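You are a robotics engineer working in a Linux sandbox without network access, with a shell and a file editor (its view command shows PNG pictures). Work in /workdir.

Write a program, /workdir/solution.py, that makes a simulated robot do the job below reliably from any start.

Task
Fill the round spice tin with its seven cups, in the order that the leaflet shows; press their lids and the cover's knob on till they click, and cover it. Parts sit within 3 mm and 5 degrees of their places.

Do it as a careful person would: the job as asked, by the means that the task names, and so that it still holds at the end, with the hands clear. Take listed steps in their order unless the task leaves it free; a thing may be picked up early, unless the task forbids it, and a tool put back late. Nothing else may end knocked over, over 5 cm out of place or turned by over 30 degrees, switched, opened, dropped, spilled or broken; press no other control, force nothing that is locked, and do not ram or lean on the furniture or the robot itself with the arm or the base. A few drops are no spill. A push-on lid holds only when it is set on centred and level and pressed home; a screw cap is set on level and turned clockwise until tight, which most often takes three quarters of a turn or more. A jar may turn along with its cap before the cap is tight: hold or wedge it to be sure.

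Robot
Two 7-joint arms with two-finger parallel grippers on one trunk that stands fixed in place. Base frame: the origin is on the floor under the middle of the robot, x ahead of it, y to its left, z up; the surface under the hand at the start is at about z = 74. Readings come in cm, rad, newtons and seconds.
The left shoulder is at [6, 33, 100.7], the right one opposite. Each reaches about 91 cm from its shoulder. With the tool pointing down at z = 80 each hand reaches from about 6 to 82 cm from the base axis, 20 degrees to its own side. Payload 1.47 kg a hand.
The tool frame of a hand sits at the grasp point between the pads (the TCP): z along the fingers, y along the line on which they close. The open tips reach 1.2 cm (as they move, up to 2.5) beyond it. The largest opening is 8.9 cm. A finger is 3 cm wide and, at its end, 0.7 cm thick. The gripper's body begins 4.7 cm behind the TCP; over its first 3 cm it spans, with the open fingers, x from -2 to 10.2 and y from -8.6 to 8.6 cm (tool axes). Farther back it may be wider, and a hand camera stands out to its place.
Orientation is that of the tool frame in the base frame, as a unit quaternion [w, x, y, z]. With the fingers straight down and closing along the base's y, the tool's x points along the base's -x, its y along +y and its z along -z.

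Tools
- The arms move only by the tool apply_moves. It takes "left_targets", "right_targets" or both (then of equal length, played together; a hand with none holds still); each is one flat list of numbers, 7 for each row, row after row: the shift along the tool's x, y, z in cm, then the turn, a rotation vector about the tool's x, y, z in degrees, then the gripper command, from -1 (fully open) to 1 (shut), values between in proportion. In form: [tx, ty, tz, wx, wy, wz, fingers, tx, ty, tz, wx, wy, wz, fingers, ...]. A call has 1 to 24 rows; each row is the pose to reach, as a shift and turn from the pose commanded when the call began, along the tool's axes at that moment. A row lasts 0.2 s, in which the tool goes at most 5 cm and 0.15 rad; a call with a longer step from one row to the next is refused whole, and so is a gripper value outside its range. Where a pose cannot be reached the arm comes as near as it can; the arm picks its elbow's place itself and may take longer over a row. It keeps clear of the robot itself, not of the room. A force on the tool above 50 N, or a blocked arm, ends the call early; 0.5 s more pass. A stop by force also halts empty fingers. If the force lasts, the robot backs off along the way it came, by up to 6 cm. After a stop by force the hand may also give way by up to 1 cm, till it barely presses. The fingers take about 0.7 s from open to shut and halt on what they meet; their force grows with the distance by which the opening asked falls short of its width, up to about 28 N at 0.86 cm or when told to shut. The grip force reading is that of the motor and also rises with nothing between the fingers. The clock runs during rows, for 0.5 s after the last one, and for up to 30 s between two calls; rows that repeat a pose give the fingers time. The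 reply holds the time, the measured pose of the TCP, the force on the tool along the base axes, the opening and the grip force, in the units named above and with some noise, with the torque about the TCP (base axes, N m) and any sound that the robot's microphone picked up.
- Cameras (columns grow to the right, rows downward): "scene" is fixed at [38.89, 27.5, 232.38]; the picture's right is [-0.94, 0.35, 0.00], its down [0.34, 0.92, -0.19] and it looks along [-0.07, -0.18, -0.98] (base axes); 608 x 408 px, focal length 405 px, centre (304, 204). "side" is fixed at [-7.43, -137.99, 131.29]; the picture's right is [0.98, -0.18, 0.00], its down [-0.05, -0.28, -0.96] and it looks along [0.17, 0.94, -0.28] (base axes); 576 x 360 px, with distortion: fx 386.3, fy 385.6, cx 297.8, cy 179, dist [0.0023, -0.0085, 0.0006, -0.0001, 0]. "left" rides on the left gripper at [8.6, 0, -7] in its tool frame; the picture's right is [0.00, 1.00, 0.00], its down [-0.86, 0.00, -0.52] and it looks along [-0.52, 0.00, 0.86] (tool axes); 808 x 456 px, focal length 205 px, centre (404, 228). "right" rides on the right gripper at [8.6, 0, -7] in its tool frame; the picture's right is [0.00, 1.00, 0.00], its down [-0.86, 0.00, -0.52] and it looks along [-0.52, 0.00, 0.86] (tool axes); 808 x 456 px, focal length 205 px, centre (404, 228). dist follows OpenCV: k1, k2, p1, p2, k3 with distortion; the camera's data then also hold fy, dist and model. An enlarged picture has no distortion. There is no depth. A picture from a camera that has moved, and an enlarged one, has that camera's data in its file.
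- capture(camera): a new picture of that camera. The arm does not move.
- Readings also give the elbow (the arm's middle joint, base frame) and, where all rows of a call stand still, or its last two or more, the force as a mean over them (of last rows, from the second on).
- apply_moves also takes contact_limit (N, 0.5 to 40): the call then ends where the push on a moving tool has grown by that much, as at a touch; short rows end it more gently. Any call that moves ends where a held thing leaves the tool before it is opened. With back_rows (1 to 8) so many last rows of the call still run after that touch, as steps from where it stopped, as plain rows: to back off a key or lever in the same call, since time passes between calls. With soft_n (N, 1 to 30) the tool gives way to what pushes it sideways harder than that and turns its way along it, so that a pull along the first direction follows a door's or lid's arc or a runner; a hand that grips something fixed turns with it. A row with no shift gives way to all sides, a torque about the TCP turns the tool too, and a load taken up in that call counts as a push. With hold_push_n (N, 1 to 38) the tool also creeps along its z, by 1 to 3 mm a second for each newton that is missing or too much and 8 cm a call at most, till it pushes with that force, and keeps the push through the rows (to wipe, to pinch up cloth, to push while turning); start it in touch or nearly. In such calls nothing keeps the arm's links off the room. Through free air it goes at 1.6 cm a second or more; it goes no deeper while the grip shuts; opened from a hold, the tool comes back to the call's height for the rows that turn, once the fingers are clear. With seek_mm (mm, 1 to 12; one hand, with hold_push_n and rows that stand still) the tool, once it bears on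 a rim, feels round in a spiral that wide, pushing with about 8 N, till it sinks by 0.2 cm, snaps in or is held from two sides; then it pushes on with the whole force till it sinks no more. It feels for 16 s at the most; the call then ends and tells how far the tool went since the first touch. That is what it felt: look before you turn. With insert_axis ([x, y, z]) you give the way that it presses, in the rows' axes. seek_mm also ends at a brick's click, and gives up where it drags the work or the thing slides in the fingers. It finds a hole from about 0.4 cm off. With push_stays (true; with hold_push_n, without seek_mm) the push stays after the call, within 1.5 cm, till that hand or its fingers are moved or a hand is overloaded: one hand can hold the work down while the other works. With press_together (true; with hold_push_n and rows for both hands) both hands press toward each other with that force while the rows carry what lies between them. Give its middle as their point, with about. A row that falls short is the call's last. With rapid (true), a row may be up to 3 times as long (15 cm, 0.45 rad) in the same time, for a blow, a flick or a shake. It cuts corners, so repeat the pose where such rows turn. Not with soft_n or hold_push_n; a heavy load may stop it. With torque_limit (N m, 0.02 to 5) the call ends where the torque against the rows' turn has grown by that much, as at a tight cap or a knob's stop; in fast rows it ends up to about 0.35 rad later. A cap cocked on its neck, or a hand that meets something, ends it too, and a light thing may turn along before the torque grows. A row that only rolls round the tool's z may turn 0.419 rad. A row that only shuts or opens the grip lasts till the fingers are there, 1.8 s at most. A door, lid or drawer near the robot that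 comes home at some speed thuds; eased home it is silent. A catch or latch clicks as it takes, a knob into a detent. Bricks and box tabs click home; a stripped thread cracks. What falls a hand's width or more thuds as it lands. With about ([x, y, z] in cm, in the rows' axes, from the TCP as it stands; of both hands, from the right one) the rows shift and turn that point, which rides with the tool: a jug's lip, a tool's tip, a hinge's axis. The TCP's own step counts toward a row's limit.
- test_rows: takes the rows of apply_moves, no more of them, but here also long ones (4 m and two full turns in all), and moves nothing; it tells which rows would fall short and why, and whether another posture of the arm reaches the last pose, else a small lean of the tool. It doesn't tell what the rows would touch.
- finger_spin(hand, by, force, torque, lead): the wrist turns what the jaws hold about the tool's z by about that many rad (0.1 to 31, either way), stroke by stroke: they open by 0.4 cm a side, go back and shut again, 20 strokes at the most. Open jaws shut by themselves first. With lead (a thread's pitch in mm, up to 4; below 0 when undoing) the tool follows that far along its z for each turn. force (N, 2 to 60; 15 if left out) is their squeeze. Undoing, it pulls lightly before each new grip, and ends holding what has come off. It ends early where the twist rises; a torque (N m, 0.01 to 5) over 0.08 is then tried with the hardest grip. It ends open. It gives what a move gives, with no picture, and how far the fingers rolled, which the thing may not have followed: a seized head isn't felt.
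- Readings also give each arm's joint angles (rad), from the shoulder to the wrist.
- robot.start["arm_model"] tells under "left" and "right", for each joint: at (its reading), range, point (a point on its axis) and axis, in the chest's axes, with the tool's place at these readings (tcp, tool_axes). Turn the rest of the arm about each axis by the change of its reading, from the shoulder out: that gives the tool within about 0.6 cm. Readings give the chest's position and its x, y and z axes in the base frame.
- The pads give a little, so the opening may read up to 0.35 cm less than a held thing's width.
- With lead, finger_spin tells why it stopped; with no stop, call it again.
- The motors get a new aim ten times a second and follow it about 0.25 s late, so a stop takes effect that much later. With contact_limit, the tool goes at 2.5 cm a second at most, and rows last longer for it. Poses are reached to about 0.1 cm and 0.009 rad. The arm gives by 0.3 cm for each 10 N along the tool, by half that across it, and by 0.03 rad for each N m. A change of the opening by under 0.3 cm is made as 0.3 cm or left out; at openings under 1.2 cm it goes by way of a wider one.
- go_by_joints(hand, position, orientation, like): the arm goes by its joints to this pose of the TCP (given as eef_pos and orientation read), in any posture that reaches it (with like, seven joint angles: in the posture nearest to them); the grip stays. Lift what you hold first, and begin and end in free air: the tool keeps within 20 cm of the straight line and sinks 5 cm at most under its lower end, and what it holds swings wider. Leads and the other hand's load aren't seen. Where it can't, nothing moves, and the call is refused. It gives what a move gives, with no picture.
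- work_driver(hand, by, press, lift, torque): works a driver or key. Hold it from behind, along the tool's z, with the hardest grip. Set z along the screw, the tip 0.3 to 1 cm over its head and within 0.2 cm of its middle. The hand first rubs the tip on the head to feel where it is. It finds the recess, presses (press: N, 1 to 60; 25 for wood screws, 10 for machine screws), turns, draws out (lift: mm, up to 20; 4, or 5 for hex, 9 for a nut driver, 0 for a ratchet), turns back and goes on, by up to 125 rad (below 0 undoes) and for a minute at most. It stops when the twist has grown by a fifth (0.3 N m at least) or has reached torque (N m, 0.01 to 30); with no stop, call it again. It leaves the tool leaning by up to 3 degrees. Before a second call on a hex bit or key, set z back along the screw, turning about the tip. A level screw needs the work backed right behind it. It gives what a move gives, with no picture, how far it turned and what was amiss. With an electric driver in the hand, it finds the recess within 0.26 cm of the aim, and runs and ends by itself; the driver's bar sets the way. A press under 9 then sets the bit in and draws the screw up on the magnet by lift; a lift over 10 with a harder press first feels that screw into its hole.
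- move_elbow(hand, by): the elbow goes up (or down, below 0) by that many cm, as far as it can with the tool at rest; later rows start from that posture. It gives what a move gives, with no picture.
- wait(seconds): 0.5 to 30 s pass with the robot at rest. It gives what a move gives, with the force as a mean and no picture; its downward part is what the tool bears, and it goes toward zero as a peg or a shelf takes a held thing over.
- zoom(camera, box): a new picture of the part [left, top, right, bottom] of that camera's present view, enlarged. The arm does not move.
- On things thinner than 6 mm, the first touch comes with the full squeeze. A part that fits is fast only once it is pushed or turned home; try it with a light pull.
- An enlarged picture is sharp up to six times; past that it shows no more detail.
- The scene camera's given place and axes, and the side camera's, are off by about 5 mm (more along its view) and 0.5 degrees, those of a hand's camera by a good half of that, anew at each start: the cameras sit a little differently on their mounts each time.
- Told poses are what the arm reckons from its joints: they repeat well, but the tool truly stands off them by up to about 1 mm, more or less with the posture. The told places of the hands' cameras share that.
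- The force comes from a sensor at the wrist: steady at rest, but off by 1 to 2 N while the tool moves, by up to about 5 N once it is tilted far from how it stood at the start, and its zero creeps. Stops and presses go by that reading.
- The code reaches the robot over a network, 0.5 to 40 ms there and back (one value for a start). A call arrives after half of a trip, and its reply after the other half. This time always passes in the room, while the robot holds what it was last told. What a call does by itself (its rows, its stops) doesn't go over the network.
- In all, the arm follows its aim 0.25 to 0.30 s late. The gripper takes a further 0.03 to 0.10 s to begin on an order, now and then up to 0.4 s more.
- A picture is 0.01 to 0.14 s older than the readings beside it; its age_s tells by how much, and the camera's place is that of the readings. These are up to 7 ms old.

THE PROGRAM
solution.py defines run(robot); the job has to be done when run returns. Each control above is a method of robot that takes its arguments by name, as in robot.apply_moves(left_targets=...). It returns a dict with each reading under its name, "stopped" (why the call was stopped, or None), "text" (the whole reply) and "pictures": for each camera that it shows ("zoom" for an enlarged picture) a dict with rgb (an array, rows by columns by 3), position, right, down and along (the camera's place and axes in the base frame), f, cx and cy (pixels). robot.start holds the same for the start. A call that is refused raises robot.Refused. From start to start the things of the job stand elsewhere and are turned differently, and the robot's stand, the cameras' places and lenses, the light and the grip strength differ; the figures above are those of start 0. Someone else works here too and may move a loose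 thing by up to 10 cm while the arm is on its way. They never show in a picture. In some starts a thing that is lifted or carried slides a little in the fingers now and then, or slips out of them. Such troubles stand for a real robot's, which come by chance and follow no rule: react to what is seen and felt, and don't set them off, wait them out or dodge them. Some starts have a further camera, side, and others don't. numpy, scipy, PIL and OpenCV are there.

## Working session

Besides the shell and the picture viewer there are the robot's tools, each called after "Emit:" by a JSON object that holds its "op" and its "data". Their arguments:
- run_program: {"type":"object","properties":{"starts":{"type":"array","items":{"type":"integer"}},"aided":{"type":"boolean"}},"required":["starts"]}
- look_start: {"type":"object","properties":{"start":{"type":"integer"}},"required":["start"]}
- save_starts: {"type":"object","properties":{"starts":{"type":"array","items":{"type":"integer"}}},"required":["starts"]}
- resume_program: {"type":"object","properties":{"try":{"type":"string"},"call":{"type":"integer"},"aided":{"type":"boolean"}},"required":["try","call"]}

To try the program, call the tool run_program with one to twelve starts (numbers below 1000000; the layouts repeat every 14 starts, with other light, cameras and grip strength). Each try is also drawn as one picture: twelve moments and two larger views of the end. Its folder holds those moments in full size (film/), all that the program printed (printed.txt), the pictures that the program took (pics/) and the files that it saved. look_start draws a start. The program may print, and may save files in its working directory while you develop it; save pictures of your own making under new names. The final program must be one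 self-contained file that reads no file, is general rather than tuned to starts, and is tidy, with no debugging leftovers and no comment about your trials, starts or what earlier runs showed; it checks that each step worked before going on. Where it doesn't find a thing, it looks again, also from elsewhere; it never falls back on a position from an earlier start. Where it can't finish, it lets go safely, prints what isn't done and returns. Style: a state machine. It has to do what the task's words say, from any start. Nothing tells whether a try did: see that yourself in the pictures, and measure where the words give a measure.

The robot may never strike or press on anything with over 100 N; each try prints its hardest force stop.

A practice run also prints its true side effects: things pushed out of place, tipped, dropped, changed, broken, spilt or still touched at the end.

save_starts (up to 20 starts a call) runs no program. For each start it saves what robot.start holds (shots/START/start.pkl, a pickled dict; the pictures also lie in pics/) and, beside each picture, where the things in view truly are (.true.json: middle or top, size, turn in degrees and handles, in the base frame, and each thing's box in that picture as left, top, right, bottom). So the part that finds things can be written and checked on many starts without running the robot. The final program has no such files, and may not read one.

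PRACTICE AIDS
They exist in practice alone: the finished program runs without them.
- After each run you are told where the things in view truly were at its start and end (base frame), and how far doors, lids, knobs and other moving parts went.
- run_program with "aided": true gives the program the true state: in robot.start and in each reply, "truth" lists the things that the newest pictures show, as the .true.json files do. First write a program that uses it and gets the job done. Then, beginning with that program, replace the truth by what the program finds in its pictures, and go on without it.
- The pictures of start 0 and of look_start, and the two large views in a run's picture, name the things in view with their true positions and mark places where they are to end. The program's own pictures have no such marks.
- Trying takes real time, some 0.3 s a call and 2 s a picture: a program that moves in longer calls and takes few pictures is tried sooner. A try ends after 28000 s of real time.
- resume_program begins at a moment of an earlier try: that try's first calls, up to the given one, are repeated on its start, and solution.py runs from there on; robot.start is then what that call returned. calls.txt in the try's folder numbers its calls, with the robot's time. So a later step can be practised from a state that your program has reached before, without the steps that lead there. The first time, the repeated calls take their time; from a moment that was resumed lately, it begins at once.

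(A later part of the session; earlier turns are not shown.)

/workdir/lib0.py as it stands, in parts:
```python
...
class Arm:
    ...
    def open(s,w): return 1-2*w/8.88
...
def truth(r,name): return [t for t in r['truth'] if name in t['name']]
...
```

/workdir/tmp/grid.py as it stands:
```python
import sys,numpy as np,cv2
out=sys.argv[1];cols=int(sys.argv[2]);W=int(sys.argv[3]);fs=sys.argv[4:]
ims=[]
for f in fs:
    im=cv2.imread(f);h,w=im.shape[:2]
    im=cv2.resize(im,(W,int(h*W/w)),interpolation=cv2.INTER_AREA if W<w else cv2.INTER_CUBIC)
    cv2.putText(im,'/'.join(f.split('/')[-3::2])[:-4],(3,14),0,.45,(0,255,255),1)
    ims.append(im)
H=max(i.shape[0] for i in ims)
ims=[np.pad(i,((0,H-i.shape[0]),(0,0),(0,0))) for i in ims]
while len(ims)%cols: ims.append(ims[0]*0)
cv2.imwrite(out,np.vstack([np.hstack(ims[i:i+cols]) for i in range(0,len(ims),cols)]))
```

Emit:
{"op": "run_program", "data": {"starts": [1,3,4,5,6,7,8,9,10,11,12,13], "aided": true}}

```text
start 1: the program ran to its end; ended at 54 s after 38 calls; force stops 0; side effects: none; picture: runs/010_start1/film.png
truly, at the start (base frame, cm): turmeric cup middle [45.0, -6.7, 76.0], turned 20.0 degrees; chilli powder cup middle [75.8, -18.5, 76.0], turned 72.0 degrees; urad dal cup middle [35.3, -17.8, 76.0], turned 17.0 degrees; mustard seed cup middle [64.9, -18.2, 76.0], turned 69.0 degrees; masoor dal cup middle [88.7, -38.5, 76.0], turned -166.0 degrees; cardamom cup middle [67.3, -34.1, 76.0], turned 154.0 degrees; cumin cup middle [44.5, -23.5, 76.0], turned 130.0 degrees; big steel cover middle [78.6, 19.2, 75.2], turned 74.0 degrees; window cup lid middle [50.1, 8.3, 75.0], turned 104.0 degrees; window cup lid middle [40.5, 20.3, 75.0], turned -2.0 degrees; window cup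 lid middle [61.6, 32.4, 75.0], turned 106.0 degrees; window cup lid middle [67.0, -26.9, 75.0], turned 81.0 degrees; window cup lid middle [47.4, -15.6, 75.0], turned 87.0 degrees; window cup lid middle [55.0, -26.9, 75.0], turned 113.0 degrees; window cup lid middle [75.2, -37.3, 75.0], turned -171.0 degrees; black cover knob middle [86.9, -30.4, 75.4], turned 68.0 degrees
truly, at the end (base frame, cm): turmeric cup middle [45.0, -6.7, 76.0], turned 20.0 degrees; chilli powder cup middle [75.8, -18.5, 76.0], turned 72.0 degrees; urad dal cup middle [35.3, -17.8, 76.0], turned 17.0 degrees; mustard seed cup middle [64.9, -18.2, 76.0], turned 69.0 degrees; masoor dal cup middle [88.7, -38.5, 76.0], turned -166.0 degrees; cardamom cup middle [67.3, -34.1, 76.0], turned 154.0 degrees; cumin cup middle [44.5, -23.5, 76.0], turned 130.0 degrees; big steel cover middle [78.6, 19.2, 75.2], turned 74.0 degrees; window cup lid middle [50.1, 8.3, 75.0], turned 104.0 degrees; window cup lid middle [40.5, 20.3, 75.0], turned -2.0 degrees; window cup lid middle [61.6, 32.4, 75.0], turned 106.0 degrees; window cup lid middle [67.0, -26.9, 75.0], turned 81.0 degrees; window cup lid middle [47.4, -15.6, 75.0], turned 87.0 degrees; window cup lid middle [55.0, -26.9, 75.0], turned 113.0 degrees; window cup lid middle [75.2, -37.3, 75.0], turned -171.0 degrees; black cover knob middle [86.9, -30.4, 75.4], turned 68.0 degrees
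27 max dq [0.09 0.07 0.06 0.01 0.07 0.04 0.06] max dp [0.06 0.17 0.05]

start 3: the program ran to its end; ended at 46 s after 39 calls; force stops 0; side effects: none; picture: runs/010_start3/film.png
truly, at the start (base frame, cm): turmeric cup middle [78.1, -28.3, 76.0], turned -154.0 degrees; chilli powder cup middle [62.4, -8.1, 76.0], turned 109.0 degrees; urad dal cup middle [49.5, -20.4, 76.0], turned -18.0 degrees; mustard seed cup middle [38.1, 9.8, 76.0], turned -6.0 degrees; masoor dal cup middle [50.9, -27.7, 76.0], turned -88.0 degrees; cardamom cup middle [65.2, -28.2, 76.0], turned 77.0 degrees; cumin cup middle [37.1, -26.8, 76.0], turned -112.0 degrees; big steel cover middle [64.4, 30.3, 75.2], turned 90.0 degrees; window cup lid middle [49.2, 26.2, 75.0], turned 112.0 degrees; window cup lid middle [36.2, 22.8, 75.0], turned 180.0 degrees; window cup lid middle [32.3, 31.9, 75.0], turned -89.0 degrees; window cup lid middle [42.9, -8.3, 75.0], turned 150.0 degrees; window cup lid middle [51.6, -11.3, 75.0], turned -78.0 degrees; window cup lid middle [71.5, -8.8, 75.0], turned 66.0 degrees; window cup lid middle [68.8, -20.9, 75.0], turned -177.0 degrees; black cover knob middle [43.4, -34.6, 75.4], turned -126.0 degrees
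truly, at the end (base frame, cm): turmeric cup middle [78.1, -28.3, 76.0], turned -154.0 degrees; chilli powder cup middle [62.4, -8.1, 76.0], turned 109.0 degrees; urad dal cup middle [49.5, -20.4, 76.0], turned -18.0 degrees; mustard seed cup middle [38.1, 9.8, 76.0], turned -6.0 degrees; masoor dal cup middle [50.9, -27.7, 76.0], turned -88.0 degrees; cardamom cup middle [65.2, -28.2, 76.0], turned 77.0 degrees; cumin cup middle [37.1, -26.8, 76.0], turned -112.0 degrees; big steel cover middle [64.4, 30.3, 75.2], turned 90.0 degrees; window cup lid middle [49.2, 26.2, 75.0], turned 112.0 degrees; window cup lid middle [36.2, 22.8, 75.0], turned 180.0 degrees; window cup lid middle [32.3, 31.9, 75.0], turned -89.0 degrees; window cup lid middle [42.9, -8.3, 75.0], turned 150.0 degrees; window cup lid middle [51.6, -11.3, 75.0], turned -78.0 degrees; window cup lid middle [71.5, -8.8, 75.0], turned 66.0 degrees; window cup lid middle [68.8, -20.9, 75.0], turned -177.0 degrees; black cover knob middle [43.4, -34.6, 75.4], turned -126.0 degrees
unreachable right [46, -18, 112, 140, 0] [0 0 1 1 1 1 1 1]
28 max dq [0.09 0.07 0.05 0.01 0.07 0.03 0.06] max dp [0.06 0.1  0.07]

start 4: the program ran to its end; ended at 40 s after 38 calls; force stops 0; side effects: none; picture: runs/010_start4/film.png
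truly, at the start (base frame, cm): turmeric cup middle [52.2, -3.8, 76.0], turned 126.0 degrees; chilli powder cup middle [67.6, -12.6, 76.0], turned 103.0 degrees; urad dal cup middle [59.1, -19.6, 76.0], turned 95.0 degrees; mustard seed cup middle [46.4, 18.2, 76.0], turned -127.0 degrees; masoor dal cup middle [60.1, -11.4, 76.0], turned 107.0 degrees; cardamom cup middle [49.9, 4.0, 76.0], turned 158.0 degrees; cumin cup middle [80.3, 3.7, 76.0], turned -19.0 degrees; big steel cover middle [68.5, 36.6, 75.2], turned 91.0 degrees; window cup lid middle [51.1, 27.0, 75.0], turned 106.0 degrees; window cup lid middle [37.6, 30.4, 75.0], turned -2.0 degrees; window cup lid middle [40.6, 43.6, 75.0], turned 91.0 degrees; window cup lid middle [51.0, -20.5, 75.0], turned -11.0 degrees; window cup lid middle [76.3, -16.8, 75.0], turned 97.0 degrees; window cup lid middle [77.8, -4.8, 75.0], turned 22.0 degrees; window cup lid middle [92.0, -23.7, 75.0], turned 132.0 degrees; black cover knob middle [45.3, -8.8, 75.4], turned -167.0 degrees
truly, at the end (base frame, cm): turmeric cup middle [52.2, -3.8, 76.0], turned 126.0 degrees; chilli powder cup middle [67.6, -12.6, 76.0], turned 103.0 degrees; urad dal cup middle [59.1, -19.6, 76.0], turned 95.0 degrees; mustard seed cup middle [46.4, 18.2, 76.0], turned -127.0 degrees; masoor dal cup middle [60.1, -11.4, 76.0], turned 107.0 degrees; cardamom cup middle [49.9, 4.0, 76.0], turned 158.0 degrees; cumin cup middle [80.3, 3.7, 76.0], turned -19.0 degrees; big steel cover middle [68.5, 36.6, 75.2], turned 91.0 degrees; window cup lid middle [51.1, 27.0, 75.0], turned 106.0 degrees; window cup lid middle [37.6, 30.4, 75.0], turned -2.0 degrees; window cup lid middle [40.6, 43.6, 75.0], turned 91.0 degrees; window cup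 lid middle [51.0, -20.5, 75.0], turned -11.0 degrees; window cup lid middle [76.3, -16.8, 75.0], turned 97.0 degrees; window cup lid middle [77.8, -4.8, 75.0], turned 22.0 degrees; window cup lid middle [92.0, -23.7, 75.0], turned 132.0 degrees; black cover knob middle [45.3, -8.8, 75.4], turned -167.0 degrees
27 max dq [0.09 0.08 0.05 0.01 0.08 0.03 0.06] max dp [0.06 0.09 0.05]

start 5: the program ran to its end; ended at 42 s after 38 calls; force stops 0; side effects: none; picture: runs/010_start5/film.png
truly, at the start (base frame, cm): turmeric cup middle [74.2, -14.3, 76.0], turned 116.0 degrees; chilli powder cup middle [82.8, -17.7, 76.0], turned -45.0 degrees; urad dal cup middle [35.4, -9.5, 76.0], turned 133.0 degrees; mustard seed cup middle [45.3, 9.5, 76.0], turned 100.0 degrees; masoor dal cup middle [37.2, 3.4, 76.0], turned 143.0 degrees; cardamom cup middle [58.4, 3.6, 76.0], turned 78.0 degrees; cumin cup middle [55.2, -16.7, 76.0], turned 155.0 degrees; big steel cover middle [67.7, 39.2, 75.2], turned 89.0 degrees; window cup lid middle [62.0, 57.4, 75.0], turned 138.0 degrees; window cup lid middle [50.9, 34.2, 75.0], turned 92.0 degrees; window cup lid middle [34.8, 43.0, 75.0], turned -1.0 degrees; window cup lid middle [73.7, -0.6, 75.0], turned -31.0 degrees; window cup lid middle [44.7, -15.1, 75.0], turned 92.0 degrees; window cup lid middle [47.2, -0.9, 75.0], turned 37.0 degrees; window cup lid middle [55.8, -8.6, 75.0], turned 113.0 degrees; black cover knob middle [76.8, 9.9, 75.4], turned 19.0 degrees
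truly, at the end (base frame, cm): turmeric cup middle [74.2, -14.3, 76.0], turned 116.0 degrees; chilli powder cup middle [82.8, -17.7, 76.0], turned -45.0 degrees; urad dal cup middle [35.4, -9.5, 76.0], turned 133.0 degrees; mustard seed cup middle [45.3, 9.5, 76.0], turned 100.0 degrees; masoor dal cup middle [37.2, 3.4, 76.0], turned 143.0 degrees; cardamom cup middle [58.4, 3.6, 76.0], turned 78.0 degrees; cumin cup middle [55.2, -16.7, 76.0], turned 155.0 degrees; big steel cover middle [67.7, 39.2, 75.2], turned 89.0 degrees; window cup lid middle [62.0, 57.4, 75.0], turned 138.0 degrees; window cup lid middle [50.9, 34.2, 75.0], turned 92.0 degrees; window cup lid middle [34.8, 43.0, 75.0], turned -1.0 degrees; window cup lid middle [73.7, -0.6, 75.0], turned -31.0 degrees; window cup lid middle [44.7, -15.1, 75.0], turned 92.0 degrees; window cup lid middle [47.2, -0.9, 75.0], turned 37.0 degrees; window cup lid middle [55.8, -8.6, 75.0], turned 113.0 degrees; black cover knob middle [76.8, 9.9, 75.4], turned 19.0 degrees
27 max dq [0.09 0.07 0.05 0.01 0.07 0.03 0.06] max dp [0.1  0.1  0.06]

start 6: the program ran to its end; ended at 44 s after 38 calls; force stops 0; side effects: none; picture: runs/010_start6/film.png
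truly, at the start (base frame, cm): turmeric cup middle [71.7, 18.3, 76.0], turned 96.0 degrees; chilli powder cup middle [64.2, 7.9, 76.0], turned -77.0 degrees; urad dal cup middle [59.7, 0.1, 76.0], turned 97.0 degrees; mustard seed cup middle [53.9, 16.1, 76.0], turned 108.0 degrees; masoor dal cup middle [42.4, 4.5, 76.0], turned -171.0 degrees; cardamom cup middle [63.1, 15.2, 76.0], turned 88.0 degrees; cumin cup middle [57.4, 6.8, 76.0], turned 107.0 degrees; big steel cover middle [65.7, 57.1, 75.2], turned 101.0 degrees; window cup lid middle [38.1, 60.0, 75.0], turned -152.0 degrees; window cup lid middle [44.6, 29.9, 75.0], turned 38.0 degrees; window cup lid middle [44.3, 44.0, 75.0], turned -8.0 degrees; window cup lid middle [73.9, 10.0, 75.0], turned 111.0 degrees; window cup lid middle [69.0, -1.6, 75.0], turned 81.0 degrees; window cup lid middle [80.5, 18.2, 75.0], turned 107.0 degrees; window cup lid middle [38.5, 15.3, 75.0], turned 158.0 degrees; black cover knob middle [87.5, 7.7, 75.4], turned -98.0 degrees
truly, at the end (base frame, cm): turmeric cup middle [71.7, 18.3, 76.0], turned 96.0 degrees; chilli powder cup middle [64.2, 7.9, 76.0], turned -77.0 degrees; urad dal cup middle [59.7, 0.1, 76.0], turned 97.0 degrees; mustard seed cup middle [53.9, 16.1, 76.0], turned 108.0 degrees; masoor dal cup middle [42.4, 4.5, 76.0], turned -171.0 degrees; cardamom cup middle [63.1, 15.2, 76.0], turned 88.0 degrees; cumin cup middle [57.4, 6.8, 76.0], turned 107.0 degrees; big steel cover middle [65.7, 57.1, 75.2], turned 101.0 degrees; window cup lid middle [38.1, 60.0, 75.0], turned -152.0 degrees; window cup lid middle [44.6, 29.9, 75.0], turned 38.0 degrees; window cup lid middle [44.3, 44.0, 75.0], turned -8.0 degrees; window cup lid middle [73.9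, 10.0, 75.0], turned 111.0 degrees; window cup lid middle [69.0, -1.6, 75.0], turned 81.0 degrees; window cup lid middle [80.5, 18.2, 75.0], turned 107.0 degrees; window cup lid middle [38.5, 15.3, 75.0], turned 158.0 degrees; black cover knob middle [87.5, 7.7, 75.4], turned -98.0 degrees
unreachable left [28, 33, 106, 0, 0] [0 0 1 1 1 1 1 1 1 1 1 1 1 1 1 1 1]
27 max dq [0.09 0.07 0.06 0.01 0.07 0.04 0.06] max dp [0.08 0.09 0.06]

start 7: the program ran to its end; ended at 47 s after 38 calls; force stops 0; side effects: none; picture: runs/010_start7/film.png
truly, at the start (base frame, cm): turmeric cup middle [43.2, -1.2, 76.0], turned -31.0 degrees; chilli powder cup middle [67.7, -22.5, 76.0], turned 91.0 degrees; urad dal cup middle [32.9, -0.6, 76.0], turned 14.0 degrees; mustard seed cup middle [49.6, 25.4, 76.0], turned -140.0 degrees; masoor dal cup middle [58.2, -22.0, 76.0], turned 81.0 degrees; cardamom cup middle [31.4, -13.4, 76.0], turned 9.0 degrees; cumin cup middle [48.3, -13.4, 76.0], turned 159.0 degrees; big steel cover middle [68.2, 33.1, 75.2], turned 89.0 degrees; window cup lid middle [37.2, 20.4, 75.0], turned -51.0 degrees; window cup lid middle [57.8, 48.3, 75.0], turned -71.0 degrees; window cup lid middle [45.7, 43.1, 75.0], turned 75.0 degrees; window cup lid middle [60.6, -13.8, 75.0], turned -26.0 degrees; window cup lid middle [45.0, -21.4, 75.0], turned -168.0 degrees; window cup lid middle [74.7, -5.1, 75.0], turned 97.0 degrees; window cup lid middle [73.9, -15.8, 75.0], turned -178.0 degrees; black cover knob middle [87.4, -18.2, 75.4], turned 153.0 degrees
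truly, at the end (base frame, cm): turmeric cup middle [43.2, -1.2, 76.0], turned -31.0 degrees; chilli powder cup middle [67.7, -22.5, 76.0], turned 91.0 degrees; urad dal cup middle [32.9, -0.6, 76.0], turned 14.0 degrees; mustard seed cup middle [49.6, 25.4, 76.0], turned -140.0 degrees; masoor dal cup middle [58.2, -22.0, 76.0], turned 81.0 degrees; cardamom cup middle [31.4, -13.4, 76.0], turned 9.0 degrees; cumin cup middle [48.3, -13.4, 76.0], turned 159.0 degrees; big steel cover middle [68.2, 33.1, 75.2], turned 89.0 degrees; window cup lid middle [37.2, 20.4, 75.0], turned -51.0 degrees; window cup lid middle [57.8, 48.3, 75.0], turned -71.0 degrees; window cup lid middle [45.7, 43.1, 75.0], turned 75.0 degrees; window cup lid middle [60.6, -13.8, 75.0], turned -26.0 degrees; window cup lid middle [45.0, -21.4, 75.0], turned -168.0 degrees; window cup lid middle [74.7, -5.1, 75.0], turned 97.0 degrees; window cup lid middle [73.9, -15.8, 75.0], turned -178.0 degrees; black cover knob middle [87.4, -18.2, 75.4], turned 153.0 degrees
27 max dq [0.09 0.07 0.06 0.01 0.07 0.03 0.06] max dp [0.08 0.1  0.07]

start 8: the program ran to its end; ended at 42 s after 38 calls; force stops 0; side effects: none; picture: runs/010_start8/film.png
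truly, at the start (base frame, cm): turmeric cup middle [42.4, -24.4, 76.0], turned -149.0 degrees; chilli powder cup middle [62.6, -13.3, 76.0], turned 70.0 degrees; urad dal cup middle [40.3, 3.0, 76.0], turned -89.0 degrees; mustard seed cup middle [51.4, -4.5, 76.0], turned 87.0 degrees; masoor dal cup middle [30.7, -16.0, 76.0], turned -71.0 degrees; cardamom cup middle [67.3, -21.2, 76.0], turned -132.0 degrees; cumin cup middle [50.0, -16.0, 76.0], turned 14.0 degrees; big steel cover middle [66.0, 43.4, 75.2], turned -4.0 degrees; window cup lid middle [43.6, 29.4, 75.0], turned -95.0 degrees; window cup lid middle [30.0, 24.7, 75.0], turned -47.0 degrees; window cup lid middle [34.3, 11.4, 75.0], turned -66.0 degrees; window cup lid middle [73.8, -3.3, 75.0], turned 100.0 degrees; window cup lid middle [71.8, -11.8, 75.0], turned -94.0 degrees; window cup lid middle [42.3, -4.2, 75.0], turned -161.0 degrees; window cup lid middle [76.7, -22.3, 75.0], turned 99.0 degrees; black cover knob middle [86.8, -22.3, 75.4], turned 136.0 degrees
truly, at the end (base frame, cm): turmeric cup middle [42.4, -24.4, 76.0], turned -149.0 degrees; chilli powder cup middle [62.6, -13.3, 76.0], turned 70.0 degrees; urad dal cup middle [40.3, 3.0, 76.0], turned -89.0 degrees; mustard seed cup middle [51.4, -4.5, 76.0], turned 87.0 degrees; masoor dal cup middle [30.7, -16.0, 76.0], turned -71.0 degrees; cardamom cup middle [67.3, -21.2, 76.0], turned -132.0 degrees; cumin cup middle [50.0, -16.0, 76.0], turned 14.0 degrees; big steel cover middle [66.0, 43.4, 75.2], turned -4.0 degrees; window cup lid middle [43.6, 29.4, 75.0], turned -95.0 degrees; window cup lid middle [30.0, 24.7, 75.0], turned -47.0 degrees; window cup lid middle [34.3, 11.4, 75.0], turned -66.0 degrees; window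 cup lid middle [73.8, -3.3, 75.0], turned 100.0 degrees; window cup lid middle [71.8, -11.8, 75.0], turned -94.0 degrees; window cup lid middle [42.3, -4.2, 75.0], turned -161.0 degrees; window cup lid middle [76.7, -22.3, 75.0], turned 99.0 degrees; black cover knob middle [86.8, -22.3, 75.4], turned 136.0 degrees
27 max dq [0.09 0.07 0.06 0.01 0.07 0.03 0.06] max dp [0.08 0.11 0.08]

start 9: the program ran to its end; ended at 43 s after 37 calls; force stops 0; side effects: none; picture: runs/010_start9/film.png
truly, at the start (base frame, cm): turmeric cup middle [39.7, 16.1, 76.0], turned 155.0 degrees; chilli powder cup middle [67.1, -1.1, 76.0], turned 98.0 degrees; urad dal cup middle [45.0, -10.4, 76.0], turned -31.0 degrees; mustard seed cup middle [44.2, -0.2, 76.0], turned -12.0 degrees; masoor dal cup middle [55.6, -18.6, 76.0], turned -90.0 degrees; cardamom cup middle [70.6, -22.1, 76.0], turned -82.0 degrees; cumin cup middle [35.0, -5.7, 76.0], turned 7.0 degrees; big steel cover middle [69.5, 42.6, 75.2], turned 86.0 degrees; window cup lid middle [47.8, 36.8, 75.0], turned 85.0 degrees; window cup lid middle [55.4, 52.1, 75.0], turned 3.0 degrees; window cup lid middle [40.0, 26.1, 75.0], turned -2.0 degrees; window cup lid middle [80.8, -19.7, 75.0], turned 179.0 degrees; window cup lid middle [55.9, -8.2, 75.0], turned -127.0 degrees; window cup lid middle [65.0, -9.1, 75.0], turned 58.0 degrees; window cup lid middle [75.1, -10.4, 75.0], turned 72.0 degrees; black cover knob middle [58.5, -0.2, 75.4], turned 82.0 degrees
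truly, at the end (base frame, cm): turmeric cup middle [39.7, 16.1, 76.0], turned 155.0 degrees; chilli powder cup middle [67.1, -1.1, 76.0], turned 98.0 degrees; urad dal cup middle [45.0, -10.4, 76.0], turned -31.0 degrees; mustard seed cup middle [44.2, -0.2, 76.0], turned -12.0 degrees; masoor dal cup middle [55.6, -18.6, 76.0], turned -90.0 degrees; cardamom cup middle [70.6, -22.1, 76.0], turned -82.0 degrees; cumin cup middle [35.0, -5.7, 76.0], turned 7.0 degrees; big steel cover middle [69.5, 42.6, 75.2], turned 86.0 degrees; window cup lid middle [47.8, 36.8, 75.0], turned 85.0 degrees; window cup lid middle [55.4, 52.1, 75.0], turned 3.0 degrees; window cup lid middle [40.0, 26.1, 75.0], turned -2.0 degrees; window cup lid middle [80.8, -19.7, 75.0], turned 179.0 degrees; window cup lid middle [55.9, -8.2, 75.0], turned -127.0 degrees; window cup lid middle [65.0, -9.1, 75.0], turned 58.0 degrees; window cup lid middle [75.1, -10.4, 75.0], turned 72.0 degrees; black cover knob middle [58.5, -0.2, 75.4], turned 82.0 degrees
26 max dq [0.09 0.08 0.04 0.01 0.07 0.03 0.06] max dp [0.07 0.12 0.07]

start 10: the program ran to its end; ended at 43 s after 38 calls; force stops 0; side effects: none; picture: runs/010_start10/film.png
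truly, at the start (base frame, cm): turmeric cup middle [69.7, -7.2, 76.0], turned 59.0 degrees; chilli powder cup middle [78.2, 10.2, 76.0], turned 96.0 degrees; urad dal cup middle [37.8, -13.4, 76.0], turned -29.0 degrees; mustard seed cup middle [48.3, 13.5, 76.0], turned -30.0 degrees; masoor dal cup middle [80.9, -12.8, 76.0], turned -126.0 degrees; cardamom cup middle [66.5, 1.9, 76.0], turned 92.0 degrees; cumin cup middle [47.1, 5.0, 76.0], turned -14.0 degrees; big steel cover middle [74.2, 40.9, 75.2], turned 85.0 degrees; window cup lid middle [58.2, 56.2, 75.0], turned -147.0 degrees; window cup lid middle [57.9, 37.3, 75.0], turned 111.0 degrees; window cup lid middle [46.1, 41.7, 75.0], turned -24.0 degrees; window cup lid middle [51.3, -14.1, 75.0], turned -47.0 degrees; window cup lid middle [72.4, -15.8, 75.0], turned -162.0 degrees; window cup lid middle [73.7, 2.0, 75.0], turned 93.0 degrees; window cup lid middle [49.8, -4.8, 75.0], turned 29.0 degrees; black cover knob middle [57.2, 2.6, 75.4], turned 109.0 degrees
truly, at the end (base frame, cm): turmeric cup middle [69.7, -7.2, 76.0], turned 59.0 degrees; chilli powder cup middle [78.2, 10.2, 76.0], turned 96.0 degrees; urad dal cup middle [37.8, -13.4, 76.0], turned -29.0 degrees; mustard seed cup middle [48.3, 13.5, 76.0], turned -30.0 degrees; masoor dal cup middle [80.9, -12.8, 76.0], turned -126.0 degrees; cardamom cup middle [66.5, 1.9, 76.0], turned 92.0 degrees; cumin cup middle [47.1, 5.0, 76.0], turned -14.0 degrees; big steel cover middle [74.2, 40.9, 75.2], turned 85.0 degrees; window cup lid middle [58.2, 56.2, 75.0], turned -147.0 degrees; window cup lid middle [57.9, 37.3, 75.0], turned 111.0 degrees; window cup lid middle [46.1, 41.7, 75.0], turned -24.0 degrees; window cup lid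 middle [51.3, -14.1, 75.0], turned -47.0 degrees; window cup lid middle [72.4, -15.8, 75.0], turned -162.0 degrees; window cup lid middle [73.7, 2.0, 75.0], turned 93.0 degrees; window cup lid middle [49.8, -4.8, 75.0], turned 29.0 degrees; black cover knob middle [57.2, 2.6, 75.4], turned 109.0 degrees
27 max dq [0.09 0.08 0.06 0.01 0.07 0.03 0.06] max dp [0.07 0.07 0.07]

start 11: the program ran to its end; ended at 45 s after 38 calls; force stops 0; side effects: none; picture: runs/010_start11/film.png
truly, at the start (base frame, cm): turmeric cup middle [74.2, -26.1, 76.0], turned 177.0 degrees; chilli powder cup middle [67.0, -7.0, 76.0], turned 80.0 degrees; urad dal cup middle [31.8, 6.9, 76.0], turned -16.0 degrees; mustard seed cup middle [42.8, 8.8, 76.0], turned -119.0 degrees; masoor dal cup middle [62.4, -24.8, 76.0], turned -81.0 degrees; cardamom cup middle [59.2, -13.1, 76.0], turned -178.0 degrees; cumin cup middle [39.4, -4.1, 76.0], turned 10.0 degrees; big steel cover middle [68.4, 33.4, 75.2], turned 89.0 degrees; window cup lid middle [49.9, 29.2, 75.0], turned -65.0 degrees; window cup lid middle [42.7, 38.0, 75.0], turned -84.0 degrees; window cup lid middle [43.9, 18.0, 75.0], turned 11.0 degrees; window cup lid middle [45.1, -16.3, 75.0], turned 11.0 degrees; window cup lid middle [82.5, -21.2, 75.0], turned -82.0 degrees; window cup lid middle [75.1, 0.5, 75.0], turned 88.0 degrees; window cup lid middle [67.6, -17.5, 75.0], turned -85.0 degrees; black cover knob middle [75.3, -16.7, 75.4], turned -120.0 degrees
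truly, at the end (base frame, cm): turmeric cup middle [74.2, -26.1, 76.0], turned 177.0 degrees; chilli powder cup middle [67.0, -7.0, 76.0], turned 80.0 degrees; urad dal cup middle [31.8, 6.9, 76.0], turned -16.0 degrees; mustard seed cup middle [42.8, 8.8, 76.0], turned -119.0 degrees; masoor dal cup middle [62.4, -24.8, 76.0], turned -81.0 degrees; cardamom cup middle [59.2, -13.1, 76.0], turned -178.0 degrees; cumin cup middle [39.4, -4.1, 76.0], turned 10.0 degrees; big steel cover middle [68.4, 33.4, 75.2], turned 89.0 degrees; window cup lid middle [49.9, 29.2, 75.0], turned -65.0 degrees; window cup lid middle [42.7, 38.0, 75.0], turned -84.0 degrees; window cup lid middle [43.9, 18.0, 75.0], turned 11.0 degrees; window cup lid middle [45.1, -16.3, 75.0], turned 11.0 degrees; window cup lid middle [82.5, -21.2, 75.0], turned -82.0 degrees; window cup lid middle [75.1, 0.5, 75.0], turned 88.0 degrees; window cup lid middle [67.6, -17.5, 75.0], turned -85.0 degrees; black cover knob middle [75.3, -16.7, 75.4], turned -120.0 degrees
27 max dq [0.09 0.07 0.06 0.01 0.07 0.03 0.06] max dp [0.06 0.08 0.06]

start 12: the program ran to its end; ended at 45 s after 38 calls; force stops 0; side effects: none; picture: runs/010_start12/film.png
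truly, at the start (base frame, cm): turmeric cup middle [47.8, -14.3, 76.0], turned 96.0 degrees; chilli powder cup middle [73.3, -5.0, 76.0], turned 95.0 degrees; urad dal cup middle [50.3, -22.8, 76.0], turned 100.0 degrees; mustard seed cup middle [46.4, -2.6, 76.0], turned 116.0 degrees; masoor dal cup middle [61.8, -21.1, 76.0], turned -92.0 degrees; cardamom cup middle [79.2, -19.8, 76.0], turned -131.0 degrees; cumin cup middle [60.1, -5.5, 76.0], turned -34.0 degrees; big steel cover middle [69.8, 34.3, 75.2], turned 95.0 degrees; window cup lid middle [44.4, 32.3, 75.0], turned 111.0 degrees; window cup lid middle [41.5, 41.0, 75.0], turned 160.0 degrees; window cup lid middle [51.2, 42.6, 75.0], turned 143.0 degrees; window cup lid middle [66.2, -13.0, 75.0], turned 99.0 degrees; window cup lid middle [71.6, -23.6, 75.0], turned 100.0 degrees; window cup lid middle [80.6, -6.7, 75.0], turned -172.0 degrees; window cup lid middle [91.2, -19.0, 75.0], turned -74.0 degrees; black cover knob middle [44.5, -24.8, 75.4], turned 63.0 degrees
truly, at the end (base frame, cm): turmeric cup middle [47.8, -14.3, 76.0], turned 96.0 degrees; chilli powder cup middle [73.3, -5.0, 76.0], turned 95.0 degrees; urad dal cup middle [50.3, -22.8, 76.0], turned 100.0 degrees; mustard seed cup middle [46.4, -2.6, 76.0], turned 116.0 degrees; masoor dal cup middle [61.8, -21.1, 76.0], turned -92.0 degrees; cardamom cup middle [79.2, -19.8, 76.0], turned -131.0 degrees; cumin cup middle [60.1, -5.5, 76.0], turned -34.0 degrees; big steel cover middle [69.8, 34.3, 75.2], turned 95.0 degrees; window cup lid middle [44.4, 32.3, 75.0], turned 111.0 degrees; window cup lid middle [41.5, 41.0, 75.0], turned 160.0 degrees; window cup lid middle [51.2, 42.6, 75.0], turned 143.0 degrees; window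 cup lid middle [66.2, -13.0, 75.0], turned 99.0 degrees; window cup lid middle [71.6, -23.6, 75.0], turned 100.0 degrees; window cup lid middle [80.6, -6.7, 75.0], turned -172.0 degrees; window cup lid middle [91.2, -19.0, 75.0], turned -74.0 degrees; black cover knob middle [44.5, -24.8, 75.4], turned 63.0 degrees
27 max dq [0.09 0.07 0.06 0.01 0.07 0.03 0.06] max dp [0.06 0.09 0.1 ]

start 13: the program ran to its end; ended at 46 s after 38 calls; force stops 0; side effects: none; picture: runs/010_start13/film.png
truly, at the start (base frame, cm): turmeric cup middle [82.5, -13.1, 76.0], turned 103.0 degrees; chilli powder cup middle [68.9, 5.2, 76.0], turned 106.0 degrees; urad dal cup middle [56.0, -11.6, 76.0], turned 138.0 degrees; mustard seed cup middle [37.9, 5.0, 76.0], turned 40.0 degrees; masoor dal cup middle [38.4, 27.8, 76.0], turned 179.0 degrees; cardamom cup middle [57.4, 3.4, 76.0], turned 90.0 degrees; cumin cup middle [49.4, -2.6, 76.0], turned 98.0 degrees; big steel cover middle [61.0, 44.6, 75.2], turned 92.0 degrees; window cup lid middle [42.6, 48.6, 75.0], turned -122.0 degrees; window cup lid middle [55.8, 61.3, 75.0], turned -88.0 degrees; window cup lid middle [38.3, 37.9, 75.0], turned 6.0 degrees; window cup lid middle [66.7, -2.9, 75.0], turned 91.0 degrees; window cup lid middle [68.5, -11.5, 75.0], turned 43.0 degrees; window cup lid middle [41.5, -4.0, 75.0], turned 123.0 degrees; window cup lid middle [80.1, -5.3, 75.0], turned 103.0 degrees; black cover knob middle [55.5, -4.5, 75.4], turned -113.0 degrees
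truly, at the end (base frame, cm): turmeric cup middle [82.5, -13.1, 76.0], turned 103.0 degrees; chilli powder cup middle [68.9, 5.2, 76.0], turned 106.0 degrees; urad dal cup middle [56.0, -11.6, 76.0], turned 138.0 degrees; mustard seed cup middle [37.9, 5.0, 76.0], turned 40.0 degrees; masoor dal cup middle [38.4, 27.8, 76.0], turned 179.0 degrees; cardamom cup middle [57.4, 3.4, 76.0], turned 90.0 degrees; cumin cup middle [49.4, -2.6, 76.0], turned 98.0 degrees; big steel cover middle [61.0, 44.6, 75.2], turned 92.0 degrees; window cup lid middle [42.6, 48.6, 75.0], turned -122.0 degrees; window cup lid middle [55.8, 61.3, 75.0], turned -88.0 degrees; window cup lid middle [38.3, 37.9, 75.0], turned 6.0 degrees; window cup lid middle [66.7, -2.9, 75.0], turned 91.0 degrees; window cup lid middle [68.5, -11.5, 75.0], turned 43.0 degrees; window cup lid middle [41.5, -4.0, 75.0], turned 123.0 degrees; window cup lid middle [80.1, -5.3, 75.0], turned 103.0 degrees; black cover knob middle [55.5, -4.5, 75.4], turned -113.0 degrees
27 max dq [0.09 0.07 0.05 0.01 0.07 0.03 0.06] max dp [0.07 0.15 0.1 ]
```

```bash
cd /workdir; mkdir -p data; for s in $(seq 0 13); do f=$(ls -d runs/009_start$s runs/010_start$s 2>/dev/null); cp $f/views.pkl data/survey$s.pkl; done; ls runs/010_start6 runs/010_start6/pics | head -30; python tmp/grid.py tmp/a.png 4 480 $(for s in $(seq 0 13); do ls runs/009_start$s/pics/*zoom.png runs/010_start$s/pics/*zoom.png 2>/dev/null | tail -1; done); python tmp/grid.py tmp/b.png 3 640 runs/010_start6/pics/*zoom.png
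python - <<'EOF'
import json,glob,pickle
T={}
for s in range(14):
    things={}
    best=[]
    for f in glob.glob(f'/workdir/shots/{s}/pics/*.true.json'):
        for t in json.load(open(f))['things']:
            things[(t['name'],tuple(t['centre']))]=1
    T[s]=[(n,c) for n,c in things];print(s,len(T[s]),end='; ')
pickle.dump(T,open('/workdir/data/truth.pkl','wb'))
EOF
```

```text
runs/010_start6:
calls.txt
film
film.png
log.txt
pics
printed.txt
solution.py
views.pkl

runs/010_start6/pics:
000_left.json
000_left.png
000_right.json
000_right.png
000_scene.json
000_scene.png
000_side.json
000_side.png
007_zoom.json
007_zoom.png
010_zoom.json
010_zoom.png
013_zoom.json
013_zoom.png
017_zoom.json
017_zoom.png
019_zoom.json
019_zoom.png
026_zoom.json
0 16; 1 16; 2 16; 3 16; 4 16; 5 16; 6 16; 7 16; 8 16; 9 16; 10 16; 11 16; 12 16; 13 16; 
```

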